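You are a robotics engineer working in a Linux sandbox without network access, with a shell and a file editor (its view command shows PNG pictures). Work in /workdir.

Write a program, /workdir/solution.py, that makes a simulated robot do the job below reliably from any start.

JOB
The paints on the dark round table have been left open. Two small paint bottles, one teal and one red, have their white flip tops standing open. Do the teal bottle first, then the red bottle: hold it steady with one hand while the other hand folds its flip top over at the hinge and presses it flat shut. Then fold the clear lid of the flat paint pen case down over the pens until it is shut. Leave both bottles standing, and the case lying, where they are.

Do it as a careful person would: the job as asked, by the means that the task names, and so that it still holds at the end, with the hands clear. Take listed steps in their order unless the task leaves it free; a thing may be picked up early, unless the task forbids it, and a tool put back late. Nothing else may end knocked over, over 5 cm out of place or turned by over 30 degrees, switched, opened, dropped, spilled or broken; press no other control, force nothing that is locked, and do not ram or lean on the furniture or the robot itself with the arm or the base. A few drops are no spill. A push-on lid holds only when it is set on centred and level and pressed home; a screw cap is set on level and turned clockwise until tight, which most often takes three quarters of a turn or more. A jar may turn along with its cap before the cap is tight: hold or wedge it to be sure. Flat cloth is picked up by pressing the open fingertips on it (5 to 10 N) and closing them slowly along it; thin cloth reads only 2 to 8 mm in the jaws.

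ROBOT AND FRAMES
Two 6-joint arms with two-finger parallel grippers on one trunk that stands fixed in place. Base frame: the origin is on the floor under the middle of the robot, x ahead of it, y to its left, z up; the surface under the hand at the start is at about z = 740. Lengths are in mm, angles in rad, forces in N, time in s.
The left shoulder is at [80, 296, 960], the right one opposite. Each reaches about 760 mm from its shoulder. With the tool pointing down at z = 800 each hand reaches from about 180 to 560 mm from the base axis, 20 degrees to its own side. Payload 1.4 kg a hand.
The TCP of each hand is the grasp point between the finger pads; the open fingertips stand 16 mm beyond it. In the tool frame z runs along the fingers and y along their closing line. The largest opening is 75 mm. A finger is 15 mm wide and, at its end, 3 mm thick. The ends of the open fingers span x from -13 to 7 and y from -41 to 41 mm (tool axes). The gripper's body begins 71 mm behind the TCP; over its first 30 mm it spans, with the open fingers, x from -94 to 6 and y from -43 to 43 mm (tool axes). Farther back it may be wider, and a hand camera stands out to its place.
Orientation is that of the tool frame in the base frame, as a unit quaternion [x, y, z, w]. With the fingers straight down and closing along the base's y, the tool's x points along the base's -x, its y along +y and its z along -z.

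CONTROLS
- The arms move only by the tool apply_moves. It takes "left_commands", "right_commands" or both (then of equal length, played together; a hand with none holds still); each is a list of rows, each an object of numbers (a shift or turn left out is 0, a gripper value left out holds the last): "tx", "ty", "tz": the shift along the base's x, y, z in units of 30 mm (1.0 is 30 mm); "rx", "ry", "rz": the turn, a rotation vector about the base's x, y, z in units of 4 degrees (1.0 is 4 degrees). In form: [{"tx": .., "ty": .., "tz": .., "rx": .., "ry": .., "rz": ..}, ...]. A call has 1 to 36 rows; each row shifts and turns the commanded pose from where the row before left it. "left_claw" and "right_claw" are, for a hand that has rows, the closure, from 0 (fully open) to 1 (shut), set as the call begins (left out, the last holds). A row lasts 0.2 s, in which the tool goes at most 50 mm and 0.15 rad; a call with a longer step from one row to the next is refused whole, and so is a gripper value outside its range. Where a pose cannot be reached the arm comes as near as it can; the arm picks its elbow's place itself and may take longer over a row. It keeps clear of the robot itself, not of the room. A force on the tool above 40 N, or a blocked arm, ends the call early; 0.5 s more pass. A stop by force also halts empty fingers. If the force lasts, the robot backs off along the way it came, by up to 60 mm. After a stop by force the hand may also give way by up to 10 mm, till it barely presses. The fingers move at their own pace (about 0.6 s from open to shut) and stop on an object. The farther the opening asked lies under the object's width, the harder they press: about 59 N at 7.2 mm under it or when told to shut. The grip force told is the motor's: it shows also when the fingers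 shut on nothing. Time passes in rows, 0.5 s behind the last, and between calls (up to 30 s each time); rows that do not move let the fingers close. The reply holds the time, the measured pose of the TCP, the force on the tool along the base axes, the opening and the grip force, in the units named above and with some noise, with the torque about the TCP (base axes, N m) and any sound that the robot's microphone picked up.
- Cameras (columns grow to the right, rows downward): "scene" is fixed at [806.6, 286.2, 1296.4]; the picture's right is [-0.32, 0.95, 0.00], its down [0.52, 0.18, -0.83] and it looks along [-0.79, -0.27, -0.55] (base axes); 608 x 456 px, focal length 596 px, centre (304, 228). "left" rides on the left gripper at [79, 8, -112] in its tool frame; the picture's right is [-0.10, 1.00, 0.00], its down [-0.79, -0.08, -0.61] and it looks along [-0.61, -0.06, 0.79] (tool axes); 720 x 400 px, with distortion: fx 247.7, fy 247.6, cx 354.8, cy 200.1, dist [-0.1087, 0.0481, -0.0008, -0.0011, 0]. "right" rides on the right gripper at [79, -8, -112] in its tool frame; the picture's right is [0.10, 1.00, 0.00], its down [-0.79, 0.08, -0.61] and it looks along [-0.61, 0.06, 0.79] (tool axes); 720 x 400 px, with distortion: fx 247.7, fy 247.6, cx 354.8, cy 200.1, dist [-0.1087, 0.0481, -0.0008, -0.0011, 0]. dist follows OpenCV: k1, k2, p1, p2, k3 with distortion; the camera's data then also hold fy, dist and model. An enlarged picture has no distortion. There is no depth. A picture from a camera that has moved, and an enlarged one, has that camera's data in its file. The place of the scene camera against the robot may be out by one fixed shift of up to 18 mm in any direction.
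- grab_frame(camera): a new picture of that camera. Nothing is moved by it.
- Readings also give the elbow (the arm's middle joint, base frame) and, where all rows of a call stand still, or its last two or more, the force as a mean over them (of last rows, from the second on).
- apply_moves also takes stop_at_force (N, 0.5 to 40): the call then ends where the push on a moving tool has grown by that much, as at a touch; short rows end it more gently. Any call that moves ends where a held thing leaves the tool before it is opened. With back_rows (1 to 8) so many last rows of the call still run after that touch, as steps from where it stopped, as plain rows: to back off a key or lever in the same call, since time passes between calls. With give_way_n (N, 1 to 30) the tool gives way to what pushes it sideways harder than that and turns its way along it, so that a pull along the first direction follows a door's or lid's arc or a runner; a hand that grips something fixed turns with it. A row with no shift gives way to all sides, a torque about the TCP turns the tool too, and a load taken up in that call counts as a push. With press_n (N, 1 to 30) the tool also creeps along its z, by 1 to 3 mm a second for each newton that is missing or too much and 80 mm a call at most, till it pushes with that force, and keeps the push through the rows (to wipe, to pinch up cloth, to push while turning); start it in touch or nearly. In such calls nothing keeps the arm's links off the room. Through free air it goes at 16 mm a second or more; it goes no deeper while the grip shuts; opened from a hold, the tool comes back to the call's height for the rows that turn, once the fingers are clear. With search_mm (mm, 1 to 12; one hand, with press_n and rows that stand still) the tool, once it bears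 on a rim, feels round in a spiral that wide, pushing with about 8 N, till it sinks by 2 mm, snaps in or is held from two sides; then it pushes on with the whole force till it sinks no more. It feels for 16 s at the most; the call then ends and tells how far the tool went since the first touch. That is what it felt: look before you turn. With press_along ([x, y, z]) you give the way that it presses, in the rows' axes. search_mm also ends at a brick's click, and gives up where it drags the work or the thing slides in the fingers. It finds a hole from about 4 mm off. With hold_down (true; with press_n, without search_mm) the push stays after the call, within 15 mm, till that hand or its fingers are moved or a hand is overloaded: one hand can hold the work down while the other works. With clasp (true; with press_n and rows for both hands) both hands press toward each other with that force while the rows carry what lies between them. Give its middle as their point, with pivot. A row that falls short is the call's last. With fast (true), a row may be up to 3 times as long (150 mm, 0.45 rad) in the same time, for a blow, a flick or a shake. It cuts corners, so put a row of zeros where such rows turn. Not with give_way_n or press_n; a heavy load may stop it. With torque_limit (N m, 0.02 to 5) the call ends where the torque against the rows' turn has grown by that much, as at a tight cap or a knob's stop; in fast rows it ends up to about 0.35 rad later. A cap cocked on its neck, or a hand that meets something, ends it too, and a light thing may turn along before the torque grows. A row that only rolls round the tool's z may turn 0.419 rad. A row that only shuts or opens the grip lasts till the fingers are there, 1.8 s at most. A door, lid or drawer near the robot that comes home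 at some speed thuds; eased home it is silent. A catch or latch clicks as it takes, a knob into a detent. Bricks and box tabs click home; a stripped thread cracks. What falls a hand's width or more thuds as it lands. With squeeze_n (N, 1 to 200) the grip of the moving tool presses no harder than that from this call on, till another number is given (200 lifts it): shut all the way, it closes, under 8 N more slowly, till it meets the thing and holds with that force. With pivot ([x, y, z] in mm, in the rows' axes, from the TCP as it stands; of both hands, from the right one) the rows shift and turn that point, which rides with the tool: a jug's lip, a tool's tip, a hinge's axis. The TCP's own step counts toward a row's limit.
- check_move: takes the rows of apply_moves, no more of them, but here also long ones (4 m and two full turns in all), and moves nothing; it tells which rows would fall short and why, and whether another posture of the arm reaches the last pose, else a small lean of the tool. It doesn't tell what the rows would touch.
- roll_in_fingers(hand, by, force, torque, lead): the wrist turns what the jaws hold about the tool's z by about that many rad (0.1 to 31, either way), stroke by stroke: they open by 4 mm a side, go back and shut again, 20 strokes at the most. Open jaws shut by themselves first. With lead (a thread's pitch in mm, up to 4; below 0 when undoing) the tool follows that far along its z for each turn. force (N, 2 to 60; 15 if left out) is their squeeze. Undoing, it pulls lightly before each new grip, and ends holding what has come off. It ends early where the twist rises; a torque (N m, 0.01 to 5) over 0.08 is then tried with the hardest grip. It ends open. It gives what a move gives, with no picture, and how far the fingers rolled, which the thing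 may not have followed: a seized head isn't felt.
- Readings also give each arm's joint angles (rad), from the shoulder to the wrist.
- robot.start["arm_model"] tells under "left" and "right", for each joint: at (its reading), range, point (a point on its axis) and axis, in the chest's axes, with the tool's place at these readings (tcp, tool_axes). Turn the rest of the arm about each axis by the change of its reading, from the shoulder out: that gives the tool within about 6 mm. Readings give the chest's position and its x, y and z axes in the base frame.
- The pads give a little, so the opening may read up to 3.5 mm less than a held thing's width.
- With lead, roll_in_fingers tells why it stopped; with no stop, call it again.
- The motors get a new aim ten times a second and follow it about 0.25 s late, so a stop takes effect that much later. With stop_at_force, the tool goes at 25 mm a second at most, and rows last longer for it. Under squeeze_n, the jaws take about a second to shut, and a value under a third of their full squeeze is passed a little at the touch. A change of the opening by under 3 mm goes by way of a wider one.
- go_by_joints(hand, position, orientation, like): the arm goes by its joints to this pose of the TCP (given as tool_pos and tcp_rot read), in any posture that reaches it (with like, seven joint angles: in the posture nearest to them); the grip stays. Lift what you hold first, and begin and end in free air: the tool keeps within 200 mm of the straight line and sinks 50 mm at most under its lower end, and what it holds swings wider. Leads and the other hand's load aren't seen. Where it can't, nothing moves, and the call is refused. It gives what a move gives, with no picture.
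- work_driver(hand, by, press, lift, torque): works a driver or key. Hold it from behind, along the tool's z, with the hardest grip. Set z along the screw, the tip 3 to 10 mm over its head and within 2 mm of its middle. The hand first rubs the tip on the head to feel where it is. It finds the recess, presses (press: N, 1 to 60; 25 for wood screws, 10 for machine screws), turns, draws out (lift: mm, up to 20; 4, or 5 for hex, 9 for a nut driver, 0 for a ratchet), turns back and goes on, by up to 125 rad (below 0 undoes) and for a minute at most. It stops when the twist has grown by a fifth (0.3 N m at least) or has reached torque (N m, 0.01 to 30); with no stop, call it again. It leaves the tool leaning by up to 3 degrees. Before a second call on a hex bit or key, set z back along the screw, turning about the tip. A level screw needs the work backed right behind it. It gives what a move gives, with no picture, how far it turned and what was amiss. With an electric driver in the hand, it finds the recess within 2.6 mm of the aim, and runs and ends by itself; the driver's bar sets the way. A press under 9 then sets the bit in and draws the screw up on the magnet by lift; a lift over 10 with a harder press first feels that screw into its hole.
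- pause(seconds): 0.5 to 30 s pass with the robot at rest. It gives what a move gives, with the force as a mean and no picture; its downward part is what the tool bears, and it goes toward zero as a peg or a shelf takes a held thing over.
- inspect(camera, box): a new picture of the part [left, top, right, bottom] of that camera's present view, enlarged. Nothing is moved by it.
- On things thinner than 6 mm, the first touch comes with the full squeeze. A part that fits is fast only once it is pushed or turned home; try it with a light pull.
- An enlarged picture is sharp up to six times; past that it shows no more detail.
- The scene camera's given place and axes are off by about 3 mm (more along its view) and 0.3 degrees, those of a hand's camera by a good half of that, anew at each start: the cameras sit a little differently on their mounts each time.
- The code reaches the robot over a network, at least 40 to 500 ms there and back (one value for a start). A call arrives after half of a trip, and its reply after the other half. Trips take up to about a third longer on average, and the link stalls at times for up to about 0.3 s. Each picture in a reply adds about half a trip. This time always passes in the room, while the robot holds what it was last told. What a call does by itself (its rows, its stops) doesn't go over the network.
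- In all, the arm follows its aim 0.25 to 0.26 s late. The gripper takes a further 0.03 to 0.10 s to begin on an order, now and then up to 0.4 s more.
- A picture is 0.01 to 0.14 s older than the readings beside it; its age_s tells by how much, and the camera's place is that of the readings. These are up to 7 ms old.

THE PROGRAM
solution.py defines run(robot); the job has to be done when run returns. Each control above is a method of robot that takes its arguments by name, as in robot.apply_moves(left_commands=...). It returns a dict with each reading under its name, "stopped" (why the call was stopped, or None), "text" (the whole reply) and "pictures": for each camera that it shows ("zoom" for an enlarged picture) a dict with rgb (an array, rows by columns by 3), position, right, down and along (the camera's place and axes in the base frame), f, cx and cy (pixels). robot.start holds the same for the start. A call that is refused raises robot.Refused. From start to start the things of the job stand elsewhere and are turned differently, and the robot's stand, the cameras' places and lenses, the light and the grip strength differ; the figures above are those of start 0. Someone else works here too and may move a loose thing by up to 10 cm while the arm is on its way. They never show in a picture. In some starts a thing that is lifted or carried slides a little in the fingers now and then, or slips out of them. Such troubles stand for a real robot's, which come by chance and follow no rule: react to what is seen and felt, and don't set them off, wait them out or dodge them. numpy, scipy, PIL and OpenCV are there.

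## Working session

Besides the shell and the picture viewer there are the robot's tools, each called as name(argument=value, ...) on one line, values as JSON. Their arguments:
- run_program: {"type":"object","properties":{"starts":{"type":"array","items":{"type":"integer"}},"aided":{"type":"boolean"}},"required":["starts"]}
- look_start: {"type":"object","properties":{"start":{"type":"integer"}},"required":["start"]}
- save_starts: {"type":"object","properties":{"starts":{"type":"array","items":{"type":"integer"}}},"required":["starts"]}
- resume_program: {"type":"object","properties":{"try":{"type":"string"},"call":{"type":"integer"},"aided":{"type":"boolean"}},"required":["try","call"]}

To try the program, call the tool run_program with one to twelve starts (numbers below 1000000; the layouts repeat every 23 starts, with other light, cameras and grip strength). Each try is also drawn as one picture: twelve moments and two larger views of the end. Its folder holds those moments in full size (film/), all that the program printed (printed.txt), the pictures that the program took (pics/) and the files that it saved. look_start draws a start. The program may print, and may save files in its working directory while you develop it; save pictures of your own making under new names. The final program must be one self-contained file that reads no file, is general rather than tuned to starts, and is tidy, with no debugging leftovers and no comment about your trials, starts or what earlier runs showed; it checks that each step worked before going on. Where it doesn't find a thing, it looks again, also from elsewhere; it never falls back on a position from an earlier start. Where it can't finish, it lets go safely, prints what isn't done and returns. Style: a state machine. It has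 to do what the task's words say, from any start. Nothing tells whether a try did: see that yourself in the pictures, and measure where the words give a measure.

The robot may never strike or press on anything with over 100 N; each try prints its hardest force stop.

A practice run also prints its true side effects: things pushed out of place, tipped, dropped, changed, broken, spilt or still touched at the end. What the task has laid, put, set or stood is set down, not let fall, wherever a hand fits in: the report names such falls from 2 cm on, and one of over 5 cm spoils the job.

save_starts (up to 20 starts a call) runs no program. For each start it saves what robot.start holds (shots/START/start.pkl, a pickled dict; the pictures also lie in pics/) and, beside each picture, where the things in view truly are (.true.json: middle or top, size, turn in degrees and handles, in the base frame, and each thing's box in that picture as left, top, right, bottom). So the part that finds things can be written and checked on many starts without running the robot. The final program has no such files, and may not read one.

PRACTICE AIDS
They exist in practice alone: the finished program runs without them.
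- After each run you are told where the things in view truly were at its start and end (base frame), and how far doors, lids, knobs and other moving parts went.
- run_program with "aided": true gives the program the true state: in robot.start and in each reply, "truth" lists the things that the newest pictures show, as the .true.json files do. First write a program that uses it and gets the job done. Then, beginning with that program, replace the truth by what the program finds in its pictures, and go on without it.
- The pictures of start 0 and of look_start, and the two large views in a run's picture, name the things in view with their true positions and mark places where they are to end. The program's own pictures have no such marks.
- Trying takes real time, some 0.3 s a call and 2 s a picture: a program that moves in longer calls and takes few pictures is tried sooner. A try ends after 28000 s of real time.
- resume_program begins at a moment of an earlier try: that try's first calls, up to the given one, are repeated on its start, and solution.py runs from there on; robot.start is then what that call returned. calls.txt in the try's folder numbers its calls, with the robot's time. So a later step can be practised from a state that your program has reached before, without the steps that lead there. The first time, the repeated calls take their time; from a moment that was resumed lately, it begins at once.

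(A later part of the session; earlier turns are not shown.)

run_program(starts=[138,139,140,141,142,143,144,145,146,147,148,149])

```text
start 138: the program ran to its end; ended at 187 s after 90 calls; force stops 0; side effects: none; picture: runs/022_start138/film.png
truly, at the start (base frame, mm): paint bottle middle [430.0, 150.0, 788.0], turned 180.0 degrees; paint bottle flip top middle [430.0, 130.0, 850.0], turned to 110.0 degrees (shut 0.0, open 150.0); paint bottle middle [321.0, 9.0, 789.0], turned -124.0 degrees; paint bottle flip top middle [338.0, -2.0, 850.0], turned to 110.0 degrees (shut 0.0, open 150.0); paint pen case lid middle [314.0, 46.0, 793.0], turned to 119.9 degrees (shut 0.0, open 170.0); paint pen middle [300.0, 139.0, 749.0], turned -172.0 degrees; paint pen middle [302.0, 127.0, 749.0], turned -172.0 degrees; paint pen middle [304.0, 116.0, 749.0], turned -172.0 degrees; paint pen middle [306.0, 104.0, 749.0], turned -172.0 degrees; paint pen case middle [305.0, 110.0, 747.0], turned -172.0 degrees; paint pen middle [307.0, 92.0, 749.0], turned -172.0 degrees; paint pen middle [309.0, 80.0, 749.0], turned -172.0 degrees; alphabet pad middle [337.0, 361.0, 747.0], turned -127.0 degrees; lettering booklet middle [297.0, 411.0, 752.0], turned -109.0 degrees; wiggle eye bag middle [551.0, 144.0, 763.0], turned -169.0 degrees; paint palette middle [505.0, -79.0, 746.0], turned 180.0 degrees
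truly, at the end (base frame, mm): paint bottle middle [426.0, 150.0, 788.0], turned -178.0 degrees; paint bottle flip top middle [426.0, 151.0, 840.0], turned to -0.0 degrees (shut 0.0, open 150.0); paint bottle middle [323.0, 10.0, 788.0], turned -123.0 degrees; paint bottle flip top middle [323.0, 10.0, 840.0], turned to -0.0 degrees (shut 0.0, open 150.0); paint pen case lid middle [304.0, 111.0, 756.0], turned to -0.0 degrees (shut 0.0, open 170.0); lettering booklet middle [297.0, 411.0, 752.0], turned -109.0 degrees; alphabet pad middle [337.0, 361.0, 747.0], turned -127.0 degrees; stencil pad middle [281.0, 452.0, 742.0], turned -167.0 degrees; paint pen middle [300.0, 140.0, 749.0], turned -171.0 degrees; paint pen middle [302.0, 128.0, 749.0], turned -171.0 degrees; paint pen middle [303.0, 116.0, 749.0], turned -171.0 degrees; paint pen case middle [304.0, 110.0, 747.0], turned -171.0 degrees; paint pen middle [305.0, 104.0, 749.0], turned -171.0 degrees; paint pen middle [307.0, 92.0, 749.0], turned -171.0 degrees; paint pen middle [309.0, 81.0, 749.0], turned -171.0 degrees; black tape weaving middle [473.0, 448.0, 742.0], turned -85.0 degrees
truly, parts that move: paint bottle flip top turns from 0 (shut) to 150 (open) degrees: 110 at the start, 110 to 110 on the way, 110 at the end; paint bottle flip top turns from 0 (shut) to 150 (open) degrees: 110 at the start, 110 to 110 on the way, 110 at the end; paint pen case lid turns from 0 (shut) to 170 (open) degrees: 119.9 at the start, -0 to 119.9 on the way, -0 at the end; paint bottle flip top turns from 0 (shut) to 150 (open) degrees: -0 at the start, -0 to -0 on the way, -0 at the end; paint bottle flip top turns from 0 (shut) to 150 (open) degrees: 110 at the start, -0 to 110 on the way, -0 at the end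; paint bottle flip top turns from 0 (shut) to 150 (open) degrees: -0 at the start, -0 to -0 on the way, -0 at the end; paint bottle flip top turns from 0 (shut) to 150 (open) degrees: 110 at the start, 0 to 110 on the way, 0 at the end; paint bottle flip top turns from 0 (shut) to 150 (open) degrees: -0 at the start, -0 to -0 on the way, -0 at the end
Both flip tops and the pen case are shut.

start 139: the program ran to its end; ended at 195 s after 93 calls; force stops 0; side effects: none; picture: runs/022_start139/film.png
truly, at the start (base frame, mm): paint bottle middle [488.0, -57.0, 788.0], turned -91.0 degrees; paint bottle flip top middle [508.0, -58.0, 850.0], turned to 110.0 degrees (shut 0.0, open 150.0); paint bottle middle [326.0, -161.0, 788.0], turned -151.0 degrees; paint bottle flip top middle [336.0, -179.0, 850.0], turned to 110.0 degrees (shut 0.0, open 150.0); paint pen case lid middle [314.0, -54.0, 793.0], turned to 120.0 degrees (shut 0.0, open 170.0); paint pen middle [302.0, 27.0, 749.0], turned -172.0 degrees; paint pen middle [300.0, 39.0, 749.0], turned -172.0 degrees; paint pen middle [304.0, 16.0, 749.0], turned -172.0 degrees; paint pen middle [306.0, 4.0, 749.0], turned -172.0 degrees; paint pen middle [307.0, -8.0, 749.0], turned -172.0 degrees; paint pen middle [309.0, -20.0, 749.0], turned -172.0 degrees; paint pen case middle [305.0, 10.0, 747.0], turned -172.0 degrees; paint palette middle [505.0, -179.0, 746.0], turned 180.0 degrees; alphabet pad middle [337.0, 261.0, 747.0], turned -127.0 degrees; wiggle eye bag middle [551.0, 44.0, 763.0], turned -169.0 degrees; lettering booklet middle [297.0, 311.0, 752.0], turned -109.0 degrees
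truly, at the end (base frame, mm): paint bottle middle [488.0, -57.0, 788.0], turned -91.0 degrees; paint bottle flip top middle [488.0, -57.0, 840.0], turned to -0.0 degrees (shut 0.0, open 150.0); paint bottle middle [324.0, -161.0, 788.0], turned -151.0 degrees; paint bottle flip top middle [324.0, -160.0, 840.0], turned to -0.0 degrees (shut 0.0, open 150.0); paint pen case lid middle [305.0, 10.0, 756.0], turned to -0.0 degrees (shut 0.0, open 170.0); lettering booklet middle [297.0, 311.0, 752.0], turned -109.0 degrees; stencil pad middle [281.0, 352.0, 742.0], turned -167.0 degrees; alphabet pad middle [337.0, 261.0, 747.0], turned -127.0 degrees; black tape weaving middle [473.0, 348.0, 742.0], turned -85.0 degrees; paint pen middle [300.0, 40.0, 749.0], turned -172.0 degrees; wooden tag middle [465.0, 526.0, 746.0], turned -159.0 degrees; paint palette middle [505.0, -179.0, 746.0], turned 180.0 degrees; wooden tag middle [465.0, 526.0, 742.0], turned -139.0 degrees; paint pen middle [302.0, 28.0, 749.0], turned -172.0 degrees; paint pen middle [309.0, -20.0, 749.0], turned -172.0 degrees; paint pen middle [304.0, 16.0, 749.0], turned -172.0 degrees
truly, parts that move: paint bottle flip top turns from 0 (shut) to 150 (open) degrees: 110 at the start, 110 to 110 on the way, 110 at the end; paint bottle flip top turns from 0 (shut) to 150 (open) degrees: 110 at the start, 110 to 110 on the way, 110 at the end; paint pen case lid turns from 0 (shut) to 170 (open) degrees: 120 at the start, -0 to 120 on the way, -0 at the end; paint bottle flip top turns from 0 (shut) to 150 (open) degrees: 110 at the start, -0 to 110 on the way, -0 at the end; paint bottle flip top turns from 0 (shut) to 150 (open) degrees: 110 at the start, -0 to 110 on the way, -0 at the end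; paint bottle flip top turns from 0 (shut) to 150 (open) degrees: 110 at the start, 110 to 110 on the way, 110 at the end; paint bottle flip top turns from 0 (shut) to 150 (open) degrees: 58.7 at the start, -0 to 58.7 on the way, -0 at the end; paint bottle flip top turns from 0 (shut) to 150 (open) degrees: -0 at the start, -0 to -0 on the way, -0 at the end
Both flip tops and the pen case are shut.

start 140: the program ran to its end; ended at 205 s after 91 calls; force stops 0; side effects: none; picture: runs/022_start140/film.png
truly, at the start (base frame, mm): paint bottle middle [430.0, 50.0, 788.0], turned 180.0 degrees; paint bottle flip top middle [430.0, 30.0, 850.0], turned to 110.0 degrees (shut 0.0, open 150.0); paint bottle middle [378.0, -138.0, 788.0], turned 61.0 degrees; paint bottle flip top middle [360.0, -128.0, 850.0], turned to 110.0 degrees (shut 0.0, open 150.0); paint pen case lid middle [314.0, -54.0, 793.0], turned to 120.0 degrees (shut 0.0, open 170.0); paint pen middle [300.0, 39.0, 749.0], turned -172.0 degrees; paint pen middle [302.0, 27.0, 749.0], turned -172.0 degrees; paint pen middle [304.0, 16.0, 749.0], turned -172.0 degrees; paint pen middle [306.0, 4.0, 749.0], turned -172.0 degrees; paint pen case middle [305.0, 10.0, 747.0], turned -172.0 degrees; paint pen middle [307.0, -8.0, 749.0], turned -172.0 degrees; alphabet pad middle [337.0, 261.0, 747.0], turned -127.0 degrees; paint pen middle [309.0, -20.0, 749.0], turned -172.0 degrees; lettering booklet middle [297.0, 311.0, 752.0], turned -109.0 degrees; stencil pad middle [281.0, 352.0, 742.0], turned -167.0 degrees; wiggle eye bag middle [551.0, 44.0, 763.0], turned -169.0 degrees
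truly, at the end (base frame, mm): paint bottle middle [426.0, 51.0, 788.0], turned -179.0 degrees; paint bottle flip top middle [426.0, 52.0, 840.0], turned to -0.0 degrees (shut 0.0, open 150.0); paint bottle middle [375.0, -138.0, 788.0], turned 59.0 degrees; paint bottle flip top middle [375.0, -138.0, 840.0], turned to -0.0 degrees (shut 0.0, open 150.0); paint pen case lid middle [304.0, 10.0, 756.0], turned to -0.0 degrees (shut 0.0, open 170.0); lettering booklet middle [297.0, 311.0, 752.0], turned -109.0 degrees; stencil pad middle [281.0, 352.0, 742.0], turned -167.0 degrees; alphabet pad middle [337.0, 261.0, 747.0], turned -127.0 degrees; black tape weaving middle [473.0, 348.0, 742.0], turned -85.0 degrees; paint pen middle [300.0, 40.0, 749.0], turned -172.0 degrees; wooden tag middle [465.0, 526.0, 746.0], turned -159.0 degrees; paint palette middle [505.0, -179.0, 746.0], turned 180.0 degrees; wooden tag middle [465.0, 526.0, 742.0], turned -139.0 degrees; paint pen middle [302.0, 28.0, 749.0], turned -172.0 degrees; paint pen middle [309.0, -20.0, 749.0], turned -172.0 degrees; paint pen middle [304.0, 16.0, 749.0], turned -172.0 degrees
truly, parts that move: paint bottle flip top turns from 0 (shut) to 150 (open) degrees: 110 at the start, 110 to 110 on the way, 110 at the end; paint bottle flip top turns from 0 (shut) to 150 (open) degrees: 110 at the start, 110 to 110 on the way, 110 at the end; paint pen case lid turns from 0 (shut) to 170 (open) degrees: 120 at the start, -0 to 120 on the way, -0 at the end; paint bottle flip top turns from 0 (shut) to 150 (open) degrees: -0 at the start, -0 to -0 on the way, -0 at the end; paint bottle flip top turns from 0 (shut) to 150 (open) degrees: 110 at the start, 110 to 110 on the way, 110 at the end; paint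 bottle flip top turns from 0 (shut) to 150 (open) degrees: 110 at the start, 18.2 to 110 on the way, 18.2 at the end; paint bottle flip top turns from 0 (shut) to 150 (open) degrees: -0 at the start, -0 to -0 on the way, -0 at the end; paint bottle flip top turns from 0 (shut) to 150 (open) degrees: 110 at the start, -0 to 110 on the way, -0 at the end
Both flip tops and the pen case are shut.

start 141: the program ran to its end; ended at 195 s after 91 calls; force stops 0; side effects: none; picture: runs/022_start141/film.png
truly, at the start (base frame, mm): paint bottle middle [430.0, 50.0, 788.0], turned 180.0 degrees; paint bottle flip top middle [430.0, 30.0, 850.0], turned to 110.0 degrees (shut 0.0, open 150.0); paint bottle middle [309.0, -120.0, 788.0], turned -6.0 degrees; paint bottle flip top middle [311.0, -100.0, 850.0], turned to 110.0 degrees (shut 0.0, open 150.0); paint pen case lid middle [314.0, -54.0, 793.0], turned to 120.0 degrees (shut 0.0, open 170.0); paint pen middle [300.0, 39.0, 749.0], turned -172.0 degrees; paint pen middle [302.0, 27.0, 749.0], turned -172.0 degrees; paint pen middle [304.0, 16.0, 749.0], turned -172.0 degrees; paint pen middle [309.0, -20.0, 749.0], turned -172.0 degrees; paint pen middle [306.0, 4.0, 749.0], turned -172.0 degrees; paint pen case middle [305.0, 10.0, 747.0], turned -172.0 degrees; paint pen middle [307.0, -8.0, 749.0], turned -172.0 degrees; alphabet pad middle [337.0, 261.0, 747.0], turned -127.0 degrees; lettering booklet middle [297.0, 311.0, 752.0], turned -109.0 degrees; paint palette middle [505.0, -179.0, 746.0], turned 180.0 degrees; stencil pad middle [281.0, 352.0, 742.0], turned -167.0 degrees
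truly, at the end (base frame, mm): paint bottle middle [428.0, 50.0, 788.0], turned -180.0 degrees; paint bottle flip top middle [428.0, 50.0, 840.0], turned to -0.0 degrees (shut 0.0, open 150.0); paint bottle middle [307.0, -120.0, 788.0], turned -7.0 degrees; paint bottle flip top middle [307.0, -121.0, 840.0], turned to -0.0 degrees (shut 0.0, open 150.0); paint pen case lid middle [304.0, 11.0, 756.0], turned to -0.0 degrees (shut 0.0, open 170.0); lettering booklet middle [297.0, 311.0, 752.0], turned -109.0 degrees; stencil pad middle [281.0, 352.0, 742.0], turned -167.0 degrees; alphabet pad middle [337.0, 261.0, 747.0], turned -127.0 degrees; black tape weaving middle [473.0, 348.0, 742.0], turned -85.0 degrees; paint pen middle [300.0, 40.0, 749.0], turned -171.0 degrees; wooden tag middle [465.0, 526.0, 746.0], turned -159.0 degrees; wooden tag middle [465.0, 526.0, 742.0], turned -139.0 degrees; paint pen middle [302.0, 28.0, 749.0], turned -171.0 degrees; paint palette middle [505.0, -179.0, 746.0], turned 180.0 degrees; paint pen middle [304.0, 16.0, 749.0], turned -171.0 degrees; paint pen middle [309.0, -19.0, 749.0], turned -171.0 degrees
truly, parts that move: paint bottle flip top turns from 0 (shut) to 150 (open) degrees: 110 at the start, 110 to 110 on the way, 110 at the end; paint bottle flip top turns from 0 (shut) to 150 (open) degrees: 110 at the start, 110 to 110 on the way, 110 at the end; paint pen case lid turns from 0 (shut) to 170 (open) degrees: 120 at the start, -0 to 120 on the way, -0 at the end; paint bottle flip top turns from 0 (shut) to 150 (open) degrees: 110 at the start, 110 to 110 on the way, 110 at the end; paint bottle flip top turns from 0 (shut) to 150 (open) degrees: 110 at the start, -0 to 110 on the way, -0 at the end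; paint bottle flip top turns from 0 (shut) to 150 (open) degrees: 110 at the start, -0 to 110 on the way, -0 at the end
Both flip tops and the pen case are shut.

start 142: the program ran to its end; ended at 197 s after 90 calls; force stops 0; side effects: none; picture: runs/022_start142/film.png
truly, at the start (base frame, mm): paint bottle middle [430.0, 50.0, 788.0], turned 180.0 degrees; paint bottle flip top middle [430.0, 30.0, 850.0], turned to 110.0 degrees (shut 0.0, open 150.0); paint bottle middle [321.0, -119.0, 788.0], turned 29.0 degrees; paint bottle flip top middle [311.0, -101.0, 850.0], turned to 110.0 degrees (shut 0.0, open 150.0); paint pen case lid middle [314.0, -54.0, 793.0], turned to 120.0 degrees (shut 0.0, open 170.0); stencil pad middle [281.0, 352.0, 742.0], turned -167.0 degrees; lettering booklet middle [297.0, 311.0, 752.0], turned -109.0 degrees; paint palette middle [505.0, -179.0, 746.0], turned 180.0 degrees; paint pen middle [309.0, -20.0, 749.0], turned -172.0 degrees; alphabet pad middle [337.0, 261.0, 747.0], turned -127.0 degrees; paint pen middle [307.0, -8.0, 749.0], turned -172.0 degrees; paint pen middle [306.0, 4.0, 749.0], turned -172.0 degrees; wooden tag middle [465.0, 526.0, 746.0], turned -159.0 degrees; wooden tag middle [465.0, 526.0, 742.0], turned -139.0 degrees; paint pen case middle [305.0, 10.0, 747.0], turned -172.0 degrees; paint pen middle [304.0, 16.0, 749.0], turned -172.0 degrees
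truly, at the end (base frame, mm): paint bottle middle [430.0, 50.0, 788.0], turned 180.0 degrees; paint bottle flip top middle [430.0, 51.0, 840.0], turned to -0.0 degrees (shut 0.0, open 150.0); paint bottle middle [319.0, -119.0, 788.0], turned 28.0 degrees; paint bottle flip top middle [319.0, -119.0, 840.0], turned to -0.0 degrees (shut 0.0, open 150.0); paint pen case lid middle [304.0, 10.0, 756.0], turned to -0.0 degrees (shut 0.0, open 170.0); lettering booklet middle [297.0, 311.0, 752.0], turned -109.0 degrees; stencil pad middle [281.0, 352.0, 742.0], turned -167.0 degrees; alphabet pad middle [337.0, 261.0, 747.0], turned -127.0 degrees; black tape weaving middle [473.0, 348.0, 742.0], turned -85.0 degrees; paint pen middle [300.0, 40.0, 749.0], turned -171.0 degrees; wooden tag middle [465.0, 526.0, 746.0], turned -159.0 degrees; paint palette middle [505.0, -179.0, 746.0], turned 180.0 degrees; wooden tag middle [465.0, 526.0, 742.0], turned -139.0 degrees; paint pen middle [302.0, 28.0, 749.0], turned -171.0 degrees; paint pen middle [309.0, -20.0, 749.0], turned -171.0 degrees; paint pen middle [304.0, 16.0, 749.0], turned -171.0 degrees
truly, parts that move: paint bottle flip top turns from 0 (shut) to 150 (open) degrees: 110 at the start, 110 to 110 on the way, 110 at the end; paint bottle flip top turns from 0 (shut) to 150 (open) degrees: 110 at the start, 110 to 110 on the way, 110 at the end; paint pen case lid turns from 0 (shut) to 170 (open) degrees: 120 at the start, -0 to 120 on the way, -0 at the end; paint bottle flip top turns from 0 (shut) to 150 (open) degrees: -0 at the start, -0 to -0 on the way, -0 at the end; paint bottle flip top turns from 0 (shut) to 150 (open) degrees: 110 at the start, -0 to 110 on the way, -0 at the end; paint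 bottle flip top turns from 0 (shut) to 150 (open) degrees: -0 at the start, -0 to -0 on the way, -0 at the end; paint bottle flip top turns from 0 (shut) to 150 (open) degrees: 110 at the start, 0 to 110 on the way, -0 at the end
Both flip tops and the pen case are shut.

start 143: the program ran to its end; ended at 193 s after 88 calls; force stops 0; side effects: none; picture: runs/022_start143/film.png
truly, at the start (base frame, mm): paint bottle middle [401.0, 143.0, 788.0], turned 179.0 degrees; paint bottle flip top middle [401.0, 123.0, 850.0], turned to 110.0 degrees (shut 0.0, open 150.0); paint bottle middle [327.0, -75.0, 788.0], turned -87.0 degrees; paint bottle flip top middle [347.0, -74.0, 850.0], turned to 110.0 degrees (shut 0.0, open 150.0); paint pen case lid middle [314.0, -4.0, 793.0], turned to 120.0 degrees (shut 0.0, open 170.0); paint pen middle [309.0, 30.0, 749.0], turned -172.0 degrees; paint pen middle [307.0, 42.0, 749.0], turned -172.0 degrees; paint pen middle [300.0, 89.0, 749.0], turned -172.0 degrees; paint pen middle [302.0, 77.0, 749.0], turned -172.0 degrees; paint pen middle [306.0, 54.0, 749.0], turned -172.0 degrees; paint pen middle [304.0, 66.0, 749.0], turned -172.0 degrees; paint pen case middle [305.0, 60.0, 747.0], turned -172.0 degrees; alphabet pad middle [337.0, 311.0, 747.0], turned -127.0 degrees; lettering booklet middle [297.0, 361.0, 752.0], turned -109.0 degrees; paint palette middle [505.0, -129.0, 746.0], turned 180.0 degrees; stencil pad middle [281.0, 402.0, 742.0], turned -167.0 degrees
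truly, at the end (base frame, mm): paint bottle middle [400.0, 143.0, 788.0], turned 180.0 degrees; paint bottle flip top middle [400.0, 143.0, 840.0], turned to -0.0 degrees (shut 0.0, open 150.0); paint bottle middle [324.0, -75.0, 788.0], turned -86.0 degrees; paint bottle flip top middle [323.0, -76.0, 840.0], turned to -0.0 degrees (shut 0.0, open 150.0); paint pen case lid middle [305.0, 60.0, 756.0], turned to -0.0 degrees (shut 0.0, open 170.0); lettering booklet middle [297.0, 361.0, 752.0], turned -109.0 degrees; alphabet pad middle [337.0, 311.0, 747.0], turned -127.0 degrees; stencil pad middle [281.0, 402.0, 742.0], turned -167.0 degrees; black tape weaving middle [473.0, 398.0, 742.0], turned -85.0 degrees; paint pen middle [300.0, 90.0, 749.0], turned -172.0 degrees; paint pen middle [302.0, 78.0, 749.0], turned -172.0 degrees; paint pen middle [304.0, 66.0, 749.0], turned -172.0 degrees; paint pen case middle [305.0, 60.0, 747.0], turned -172.0 degrees; paint pen middle [306.0, 54.0, 749.0], turned -172.0 degrees; paint pen middle [307.0, 42.0, 749.0], turned -172.0 degrees; paint pen middle [309.0, 30.0, 749.0], turned -172.0 degrees
truly, parts that move: paint bottle flip top turns from 0 (shut) to 150 (open) degrees: 110 at the start, 110 to 110 on the way, 110 at the end; paint bottle flip top turns from 0 (shut) to 150 (open) degrees: 110 at the start, 110 to 110 on the way, 110 at the end; paint pen case lid turns from 0 (shut) to 170 (open) degrees: 120 at the start, -0 to 120 on the way, -0 at the end; paint bottle flip top turns from 0 (shut) to 150 (open) degrees: 110 at the start, -0 to 110 on the way, -0 at the end; paint bottle flip top turns from 0 (shut) to 150 (open) degrees: 110 at the start, -0 to 110 on the way, -0 at the end; paint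 bottle flip top turns from 0 (shut) to 150 (open) degrees: 110 at the start, -0 to 110 on the way, -0 at the end; paint bottle flip top turns from 0 (shut) to 150 (open) degrees: 110 at the start, -0 to 110 on the way, -0 at the end; paint bottle flip top turns from 0 (shut) to 150 (open) degrees: -0 at the start, -0 to -0 on the way, -0 at the end
Both flip tops and the pen case are shut.

start 144: the program ran to its end; ended at 191 s after 99 calls; force stops 0; side effects: none; picture: runs/022_start144/film.png
truly, at the start (base frame, mm): paint bottle middle [430.0, 100.0, 788.0], turned -180.0 degrees; paint bottle flip top middle [430.0, 80.0, 850.0], turned to 110.0 degrees (shut 0.0, open 150.0); paint bottle middle [387.0, -56.0, 788.0], turned -126.0 degrees; paint bottle flip top middle [403.0, -68.0, 850.0], turned to 110.0 degrees (shut 0.0, open 150.0); paint pen case lid middle [314.0, -4.0, 793.0], turned to 120.0 degrees (shut 0.0, open 170.0); paint pen middle [300.0, 89.0, 749.0], turned -172.0 degrees; paint pen middle [302.0, 78.0, 749.0], turned -172.0 degrees; paint pen middle [304.0, 66.0, 749.0], turned -172.0 degrees; paint pen middle [306.0, 54.0, 749.0], turned -172.0 degrees; paint pen case middle [305.0, 60.0, 747.0], turned -172.0 degrees; paint pen middle [307.0, 42.0, 749.0], turned -172.0 degrees; paint pen middle [309.0, 30.0, 749.0], turned -172.0 degrees; alphabet pad middle [337.0, 311.0, 747.0], turned -127.0 degrees; lettering booklet middle [297.0, 361.0, 752.0], turned -108.0 degrees; paint palette middle [505.0, -129.0, 746.0], turned 180.0 degrees; wiggle eye bag middle [551.0, 94.0, 763.0], turned -168.0 degrees
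truly, at the end (base frame, mm): paint bottle middle [425.0, 100.0, 788.0], turned 180.0 degrees; paint bottle flip top middle [425.0, 100.0, 840.0], turned to -0.0 degrees (shut 0.0, open 150.0); paint bottle middle [389.0, -56.0, 788.0], turned -127.0 degrees; paint bottle flip top middle [389.0, -56.0, 840.0], turned to -0.0 degrees (shut 0.0, open 150.0); paint pen case lid middle [305.0, 60.0, 756.0], turned to -0.0 degrees (shut 0.0, open 170.0); lettering booklet middle [297.0, 361.0, 752.0], turned -108.0 degrees; alphabet pad middle [337.0, 311.0, 747.0], turned -127.0 degrees; stencil pad middle [281.0, 402.0, 742.0], turned -167.0 degrees; black tape weaving middle [473.0, 398.0, 742.0], turned -85.0 degrees; paint pen middle [300.0, 90.0, 749.0], turned -171.0 degrees; paint pen middle [302.0, 78.0, 749.0], turned -171.0 degrees; paint pen middle [304.0, 66.0, 749.0], turned -171.0 degrees; paint pen case middle [305.0, 60.0, 747.0], turned -171.0 degrees; paint pen middle [306.0, 54.0, 749.0], turned -171.0 degrees; paint pen middle [307.0, 42.0, 749.0], turned -171.0 degrees; paint pen middle [309.0, 30.0, 749.0], turned -171.0 degrees
truly, parts that move: paint bottle flip top turns from 0 (shut) to 150 (open) degrees: 110 at the start, 110 to 110 on the way, 110 at the end; paint bottle flip top turns from 0 (shut) to 150 (open) degrees: 110 at the start, 110 to 110 on the way, 110 at the end; paint pen case lid turns from 0 (shut) to 170 (open) degrees: 120 at the start, -0 to 120 on the way, -0 at the end; paint bottle flip top turns from 0 (shut) to 150 (open) degrees: -0 at the start, -0 to -0 on the way, -0 at the end; paint bottle flip top turns from 0 (shut) to 150 (open) degrees: 110 at the start, -0 to 110 on the way, -0 at the end; paint bottle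 flip top turns from 0 (shut) to 150 (open) degrees: -0 at the start, -0 to -0 on the way, -0 at the end; paint bottle flip top turns from 0 (shut) to 150 (open) degrees: -0 at the start, -0 to -0 on the way, -0 at the end; paint bottle flip top turns from 0 (shut) to 150 (open) degrees: 110 at the start, -0 to 110 on the way, -0 at the end
Both flip tops and the pen case are shut.

start 145: the program ran to its end; ended at 189 s after 91 calls; force stops 0; side effects: none; picture: runs/022_start145/film.png
truly, at the start (base frame, mm): paint bottle middle [430.0, 100.0, 788.0], turned 180.0 degrees; paint bottle flip top middle [430.0, 80.0, 850.0], turned to 110.0 degrees (shut 0.0, open 150.0); paint bottle middle [354.0, -116.0, 788.0], turned -112.0 degrees; paint bottle flip top middle [373.0, -124.0, 850.0], turned to 110.0 degrees (shut 0.0, open 150.0); paint pen case lid middle [314.0, -4.0, 793.0], turned to 120.0 degrees (shut 0.0, open 170.0); paint pen middle [300.0, 89.0, 749.0], turned -172.0 degrees; paint pen middle [302.0, 77.0, 749.0], turned -172.0 degrees; paint pen middle [304.0, 66.0, 749.0], turned -172.0 degrees; paint pen middle [309.0, 30.0, 749.0], turned -172.0 degrees; paint pen middle [306.0, 54.0, 749.0], turned -172.0 degrees; paint pen case middle [305.0, 60.0, 747.0], turned -172.0 degrees; paint pen middle [307.0, 42.0, 749.0], turned -172.0 degrees; alphabet pad middle [337.0, 311.0, 747.0], turned -127.0 degrees; lettering booklet middle [297.0, 361.0, 752.0], turned -109.0 degrees; stencil pad middle [281.0, 402.0, 742.0], turned -167.0 degrees; paint palette middle [505.0, -129.0, 746.0], turned 180.0 degrees
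truly, at the end (base frame, mm): paint bottle middle [429.0, 100.0, 788.0], turned -180.0 degrees; paint bottle flip top middle [429.0, 100.0, 840.0], turned to -0.0 degrees (shut 0.0, open 150.0); paint bottle middle [354.0, -116.0, 788.0], turned -112.0 degrees; paint bottle flip top middle [353.0, -116.0, 840.0], turned to -0.0 degrees (shut 0.0, open 150.0); paint pen case lid middle [305.0, 60.0, 756.0], turned to -0.0 degrees (shut 0.0, open 170.0); lettering booklet middle [297.0, 361.0, 752.0], turned -109.0 degrees; alphabet pad middle [337.0, 311.0, 747.0], turned -127.0 degrees; stencil pad middle [281.0, 402.0, 742.0], turned -167.0 degrees; black tape weaving middle [473.0, 398.0, 742.0], turned -85.0 degrees; paint pen middle [300.0, 90.0, 749.0], turned -172.0 degrees; paint pen middle [302.0, 78.0, 749.0], turned -172.0 degrees; paint pen middle [304.0, 66.0, 749.0], turned -172.0 degrees; paint pen case middle [305.0, 60.0, 747.0], turned -172.0 degrees; paint pen middle [306.0, 54.0, 749.0], turned -172.0 degrees; paint pen middle [307.0, 42.0, 749.0], turned -172.0 degrees; paint pen middle [309.0, 30.0, 749.0], turned -172.0 degrees
truly, parts that move: paint bottle flip top turns from 0 (shut) to 150 (open) degrees: 110 at the start, 110 to 110 on the way, 110 at the end; paint bottle flip top turns from 0 (shut) to 150 (open) degrees: 110 at the start, -0 to 110 on the way, -0 at the end; paint pen case lid turns from 0 (shut) to 170 (open) degrees: 120 at the start, -0 to 120 on the way, -0 at the end; paint bottle flip top turns from 0 (shut) to 150 (open) degrees: -0 at the start, -0 to -0 on the way, -0 at the end; paint bottle flip top turns from 0 (shut) to 150 (open) degrees: 110 at the start, 110 to 110 on the way, 110 at the end; paint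 bottle flip top turns from 0 (shut) to 150 (open) degrees: 110 at the start, -0 to 110 on the way, -0 at the end; paint bottle flip top turns from 0 (shut) to 150 (open) degrees: 110 at the start, -0 to 110 on the way, -0 at the end
Both flip tops and the pen case are shut.

start 146: the program ran to its end; ended at 196 s after 99 calls; force stops 0; side effects: none; picture: runs/022_start146/film.png
truly, at the start (base frame, mm): paint bottle middle [430.0, 100.0, 788.0], turned 180.0 degrees; paint bottle flip top middle [430.0, 80.0, 850.0], turned to 110.0 degrees (shut 0.0, open 150.0); paint bottle middle [367.0, -152.0, 788.0], turned 115.0 degrees; paint bottle flip top middle [349.0, -161.0, 850.0], turned to 110.0 degrees (shut 0.0, open 150.0); paint pen case lid middle [314.0, -4.0, 793.0], turned to 120.0 degrees (shut 0.0, open 170.0); stencil pad middle [281.0, 402.0, 742.0], turned -167.0 degrees; lettering booklet middle [297.0, 361.0, 752.0], turned -109.0 degrees; paint pen middle [309.0, 30.0, 749.0], turned -172.0 degrees; paint pen middle [307.0, 42.0, 749.0], turned -172.0 degrees; paint pen middle [306.0, 54.0, 749.0], turned -172.0 degrees; paint pen middle [304.0, 66.0, 749.0], turned -172.0 degrees; paint pen case middle [305.0, 60.0, 747.0], turned -172.0 degrees; alphabet pad middle [337.0, 311.0, 747.0], turned -127.0 degrees; paint pen middle [302.0, 77.0, 749.0], turned -172.0 degrees; paint pen middle [300.0, 89.0, 749.0], turned -172.0 degrees; paint palette middle [505.0, -129.0, 746.0], turned 180.0 degrees
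truly, at the end (base frame, mm): paint bottle middle [428.0, 99.0, 788.0], turned 180.0 degrees; paint bottle flip top middle [428.0, 100.0, 840.0], turned to -0.0 degrees (shut 0.0, open 150.0); paint bottle middle [364.0, -152.0, 788.0], turned 115.0 degrees; paint bottle flip top middle [365.0, -152.0, 840.0], turned to -0.0 degrees (shut 0.0, open 150.0); paint pen case lid middle [305.0, 60.0, 756.0], turned to -0.0 degrees (shut 0.0, open 170.0); lettering booklet middle [297.0, 361.0, 752.0], turned -109.0 degrees; alphabet pad middle [337.0, 311.0, 747.0], turned -127.0 degrees; stencil pad middle [281.0, 402.0, 742.0], turned -167.0 degrees; black tape weaving middle [473.0, 398.0, 742.0], turned -85.0 degrees; paint pen middle [300.0, 90.0, 749.0], turned -171.0 degrees; paint pen middle [302.0, 78.0, 749.0], turned -171.0 degrees; paint pen middle [304.0, 66.0, 749.0], turned -171.0 degrees; paint pen case middle [305.0, 60.0, 747.0], turned -171.0 degrees; paint pen middle [306.0, 54.0, 749.0], turned -171.0 degrees; paint pen middle [307.0, 42.0, 749.0], turned -171.0 degrees; paint pen middle [309.0, 30.0, 749.0], turned -171.0 degrees
truly, parts that move: paint bottle flip top turns from 0 (shut) to 150 (open) degrees: 110 at the start, 110 to 110 on the way, 110 at the end; paint bottle flip top turns from 0 (shut) to 150 (open) degrees: 110 at the start, 110 to 110 on the way, 110 at the end; paint pen case lid turns from 0 (shut) to 170 (open) degrees: 120 at the start, -0 to 120 on the way, -0 at the end; paint bottle flip top turns from 0 (shut) to 150 (open) degrees: -0 at the start, -0 to -0 on the way, -0 at the end; paint bottle flip top turns from 0 (shut) to 150 (open) degrees: 110 at the start, -0 to 110 on the way, -0 at the end; paint bottle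 flip top turns from 0 (shut) to 150 (open) degrees: -0 at the start, -0 to -0 on the way, -0 at the end; paint bottle flip top turns from 0 (shut) to 150 (open) degrees: 110 at the start, -0 to 110 on the way, -0 at the end
Both flip tops and the pen case are shut.

start 147: the program ran to its end; ended at 188 s after 89 calls; force stops 0; side effects: none; picture: runs/022_start147/film.png
truly, at the start (base frame, mm): paint bottle middle [430.0, 100.0, 788.0], turned 180.0 degrees; paint bottle flip top middle [430.0, 80.0, 850.0], turned to 110.0 degrees (shut 0.0, open 150.0); paint bottle middle [312.0, -77.0, 788.0], turned -117.0 degrees; paint bottle flip top middle [330.0, -86.0, 850.0], turned to 110.0 degrees (shut 0.0, open 150.0); paint pen case lid middle [314.0, -4.0, 793.0], turned to 120.0 degrees (shut 0.0, open 170.0); paint pen middle [300.0, 89.0, 749.0], turned -172.0 degrees; paint pen middle [302.0, 77.0, 749.0], turned -172.0 degrees; paint pen middle [304.0, 66.0, 749.0], turned -172.0 degrees; paint pen middle [306.0, 54.0, 749.0], turned -172.0 degrees; paint pen case middle [305.0, 60.0, 747.0], turned -172.0 degrees; paint pen middle [307.0, 42.0, 749.0], turned -172.0 degrees; paint pen middle [309.0, 30.0, 749.0], turned -172.0 degrees; paint palette middle [505.0, -129.0, 746.0], turned 180.0 degrees; alphabet pad middle [337.0, 311.0, 747.0], turned -127.0 degrees; lettering booklet middle [297.0, 361.0, 752.0], turned -109.0 degrees; wiggle eye bag middle [551.0, 94.0, 763.0], turned -169.0 degrees
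truly, at the end (base frame, mm): paint bottle middle [427.0, 99.0, 788.0], turned 180.0 degrees; paint bottle flip top middle [427.0, 99.0, 840.0], turned to -0.0 degrees (shut 0.0, open 150.0); paint bottle middle [313.0, -77.0, 788.0], turned -118.0 degrees; paint bottle flip top middle [313.0, -77.0, 840.0], turned to -0.0 degrees (shut 0.0, open 150.0); paint pen case lid middle [304.0, 61.0, 756.0], turned to -0.0 degrees (shut 0.0, open 170.0); lettering booklet middle [297.0, 361.0, 752.0], turned -109.0 degrees; alphabet pad middle [337.0, 311.0, 747.0], turned -127.0 degrees; stencil pad middle [281.0, 402.0, 742.0], turned -167.0 degrees; black tape weaving middle [473.0, 398.0, 742.0], turned -85.0 degrees; paint pen middle [300.0, 90.0, 749.0], turned -171.0 degrees; paint pen middle [302.0, 78.0, 749.0], turned -171.0 degrees; paint pen middle [304.0, 66.0, 749.0], turned -171.0 degrees; paint pen case middle [304.0, 60.0, 747.0], turned -171.0 degrees; paint pen middle [305.0, 54.0, 749.0], turned -171.0 degrees; paint pen middle [307.0, 42.0, 749.0], turned -171.0 degrees; paint pen middle [309.0, 31.0, 749.0], turned -171.0 degrees
truly, parts that move: paint bottle flip top turns from 0 (shut) to 150 (open) degrees: 110 at the start, 110 to 110 on the way, 110 at the end; paint bottle flip top turns from 0 (shut) to 150 (open) degrees: 110 at the start, 0.1 to 110 on the way, 0.1 at the end; paint pen case lid turns from 0 (shut) to 170 (open) degrees: 120 at the start, -0 to 120 on the way, -0 at the end; paint bottle flip top turns from 0 (shut) to 150 (open) degrees: -0 at the start, -0 to -0 on the way, -0 at the end; paint bottle flip top turns from 0 (shut) to 150 (open) degrees: 110 at the start, -0 to 110 on the way, -0 at the end; paint bottle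 flip top turns from 0 (shut) to 150 (open) degrees: -0 at the start, -0 to -0 on the way, -0 at the end; paint bottle flip top turns from 0 (shut) to 150 (open) degrees: 110 at the start, -0 to 110 on the way, -0 at the end
Both flip tops and the pen case are shut.

start 148: the program ran to its end; ended at 205 s after 90 calls; force stops 0; side effects: none; picture: runs/022_start148/film.png
truly, at the start (base frame, mm): paint bottle middle [430.0, 150.0, 788.0], turned -180.0 degrees; paint bottle flip top middle [430.0, 130.0, 850.0], turned to 110.0 degrees (shut 0.0, open 150.0); paint bottle middle [353.0, -82.0, 788.0], turned 71.0 degrees; paint bottle flip top middle [334.0, -76.0, 850.0], turned to 110.0 degrees (shut 0.0, open 150.0); paint pen case lid middle [314.0, 46.0, 793.0], turned to 120.0 degrees (shut 0.0, open 170.0); stencil pad middle [281.0, 452.0, 742.0], turned -167.0 degrees; lettering booklet middle [297.0, 411.0, 752.0], turned -108.0 degrees; alphabet pad middle [337.0, 361.0, 747.0], turned -127.0 degrees; paint pen middle [309.0, 80.0, 749.0], turned -172.0 degrees; paint pen middle [307.0, 92.0, 749.0], turned -172.0 degrees; paint palette middle [505.0, -79.0, 746.0], turned 180.0 degrees; paint pen middle [306.0, 104.0, 749.0], turned -172.0 degrees; paint pen case middle [305.0, 110.0, 747.0], turned -172.0 degrees; paint pen middle [304.0, 116.0, 749.0], turned -172.0 degrees; paint pen middle [302.0, 128.0, 749.0], turned -172.0 degrees; paint pen middle [300.0, 139.0, 749.0], turned -172.0 degrees
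truly, at the end (base frame, mm): paint bottle middle [430.0, 150.0, 788.0], turned -180.0 degrees; paint bottle flip top middle [430.0, 151.0, 840.0], turned to -0.0 degrees (shut 0.0, open 150.0); paint bottle middle [351.0, -82.0, 788.0], turned 71.0 degrees; paint bottle flip top middle [352.0, -82.0, 840.0], turned to -0.0 degrees (shut 0.0, open 150.0); paint pen case lid middle [305.0, 110.0, 756.0], turned to -0.0 degrees (shut 0.0, open 170.0); lettering booklet middle [297.0, 411.0, 752.0], turned -108.0 degrees; alphabet pad middle [337.0, 361.0, 747.0], turned -127.0 degrees; stencil pad middle [281.0, 452.0, 742.0], turned -167.0 degrees; paint pen middle [300.0, 140.0, 749.0], turned -171.0 degrees; paint pen middle [302.0, 128.0, 749.0], turned -171.0 degrees; paint pen middle [304.0, 116.0, 749.0], turned -171.0 degrees; paint pen case middle [305.0, 110.0, 747.0], turned -171.0 degrees; paint pen middle [306.0, 104.0, 749.0], turned -171.0 degrees; paint pen middle [307.0, 92.0, 749.0], turned -171.0 degrees; black tape weaving middle [473.0, 448.0, 742.0], turned -85.0 degrees; paint pen middle [309.0, 80.0, 749.0], turned -171.0 degrees
truly, parts that move: paint bottle flip top turns from 0 (shut) to 150 (open) degrees: 110 at the start, 110 to 110 on the way, 110 at the end; paint bottle flip top turns from 0 (shut) to 150 (open) degrees: 110 at the start, 110 to 110 on the way, 110 at the end; paint pen case lid turns from 0 (shut) to 170 (open) degrees: 120 at the start, -0 to 120 on the way, -0 at the end; paint bottle flip top turns from 0 (shut) to 150 (open) degrees: -0 at the start, -0 to -0 on the way, -0 at the end; paint bottle flip top turns from 0 (shut) to 150 (open) degrees: 110 at the start, 58.2 to 110 on the way, 58.2 at the end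; paint bottle flip top turns from 0 (shut) to 150 (open) degrees: 25.4 at the start, -0 to 25.4 on the way, -0 at the end; paint bottle flip top turns from 0 (shut) to 150 (open) degrees: -0 at the start, -0 to -0 on the way, -0 at the end; paint bottle flip top turns from 0 (shut) to 150 (open) degrees: -0 at the start, -0 to -0 on the way, -0 at the end
Both flip tops and the pen case are shut.

start 149: the program ran to its end; ended at 190 s after 89 calls; force stops 0; side effects: none; picture: runs/022_start149/film.png
truly, at the start (base frame, mm): paint bottle middle [430.0, 100.0, 788.0], turned 180.0 degrees; paint bottle flip top middle [430.0, 80.0, 850.0], turned to 110.0 degrees (shut 0.0, open 150.0); paint bottle middle [359.0, -111.0, 788.0], turned -76.0 degrees; paint bottle flip top middle [378.0, -106.0, 850.0], turned to 110.0 degrees (shut 0.0, open 150.0); paint pen case lid middle [314.0, -4.0, 793.0], turned to 120.0 degrees (shut 0.0, open 170.0); paint pen middle [300.0, 89.0, 749.0], turned -172.0 degrees; paint pen middle [302.0, 77.0, 749.0], turned -172.0 degrees; paint pen middle [304.0, 66.0, 749.0], turned -172.0 degrees; paint pen middle [306.0, 54.0, 749.0], turned -172.0 degrees; paint pen case middle [305.0, 60.0, 747.0], turned -172.0 degrees; paint pen middle [307.0, 42.0, 749.0], turned -172.0 degrees; paint pen middle [309.0, 30.0, 749.0], turned -172.0 degrees; alphabet pad middle [337.0, 311.0, 747.0], turned -127.0 degrees; lettering booklet middle [297.0, 361.0, 752.0], turned -109.0 degrees; paint palette middle [505.0, -129.0, 746.0], turned 180.0 degrees; stencil pad middle [281.0, 402.0, 742.0], turned -167.0 degrees
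truly, at the end (base frame, mm): paint bottle middle [429.0, 100.0, 788.0], turned 180.0 degrees; paint bottle flip top middle [429.0, 100.0, 840.0], turned to -0.0 degrees (shut 0.0, open 150.0); paint bottle middle [359.0, -110.0, 788.0], turned -75.0 degrees; paint bottle flip top middle [359.0, -111.0, 840.0], turned to -0.0 degrees (shut 0.0, open 150.0); paint pen case lid middle [304.0, 60.0, 756.0], turned to -0.0 degrees (shut 0.0, open 170.0); lettering booklet middle [297.0, 361.0, 752.0], turned -109.0 degrees; alphabet pad middle [337.0, 311.0, 747.0], turned -127.0 degrees; stencil pad middle [281.0, 402.0, 742.0], turned -167.0 degrees; black tape weaving middle [473.0, 398.0, 742.0], turned -85.0 degrees; paint pen middle [300.0, 90.0, 749.0], turned -172.0 degrees; paint pen middle [302.0, 78.0, 749.0], turned -172.0 degrees; paint pen middle [304.0, 66.0, 749.0], turned -172.0 degrees; paint pen case middle [305.0, 60.0, 747.0], turned -172.0 degrees; paint pen middle [305.0, 54.0, 749.0], turned -172.0 degrees; paint pen middle [307.0, 42.0, 749.0], turned -172.0 degrees; paint pen middle [309.0, 30.0, 749.0], turned -172.0 degrees
truly, parts that move: paint bottle flip top turns from 0 (shut) to 150 (open) degrees: 110 at the start, 110 to 110 on the way, 110 at the end; paint bottle flip top turns from 0 (shut) to 150 (open) degrees: 110 at the start, 110 to 110 on the way, 110 at the end; paint pen case lid turns from 0 (shut) to 170 (open) degrees: 120 at the start, -0 to 120 on the way, -0 at the end; paint bottle flip top turns from 0 (shut) to 150 (open) degrees: -0 at the start, -0 to -0 on the way, -0 at the end; paint bottle flip top turns from 0 (shut) to 150 (open) degrees: 110 at the start, -0 to 110 on the way, -0 at the end; paint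 bottle flip top turns from 0 (shut) to 150 (open) degrees: -0 at the start, -0 to -0 on the way, -0 at the end; paint bottle flip top turns from 0 (shut) to 150 (open) degrees: 110 at the start, 110 to 110 on the way, 110 at the end; paint bottle flip top turns from 0 (shut) to 150 (open) degrees: 110 at the start, -0 to 110 on the way, -0 at the end
Both flip tops and the pen case are shut.
```

```bash
cd /workdir; md5sum solution.py old/solution_final2.py; wc -l solution.py; ls
```

```text
398f592271eb7e20c9ac55b257eed7d9  solution.py
398f592271eb7e20c9ac55b257eed7d9  old/solution_final2.py
1273 solution.py
build.sh
camerr.py
dev
lay.py
m1.png
m2.png
mont.py
o.png
o2.png
old
pics
runs
shots
solution.py
src
start0
```

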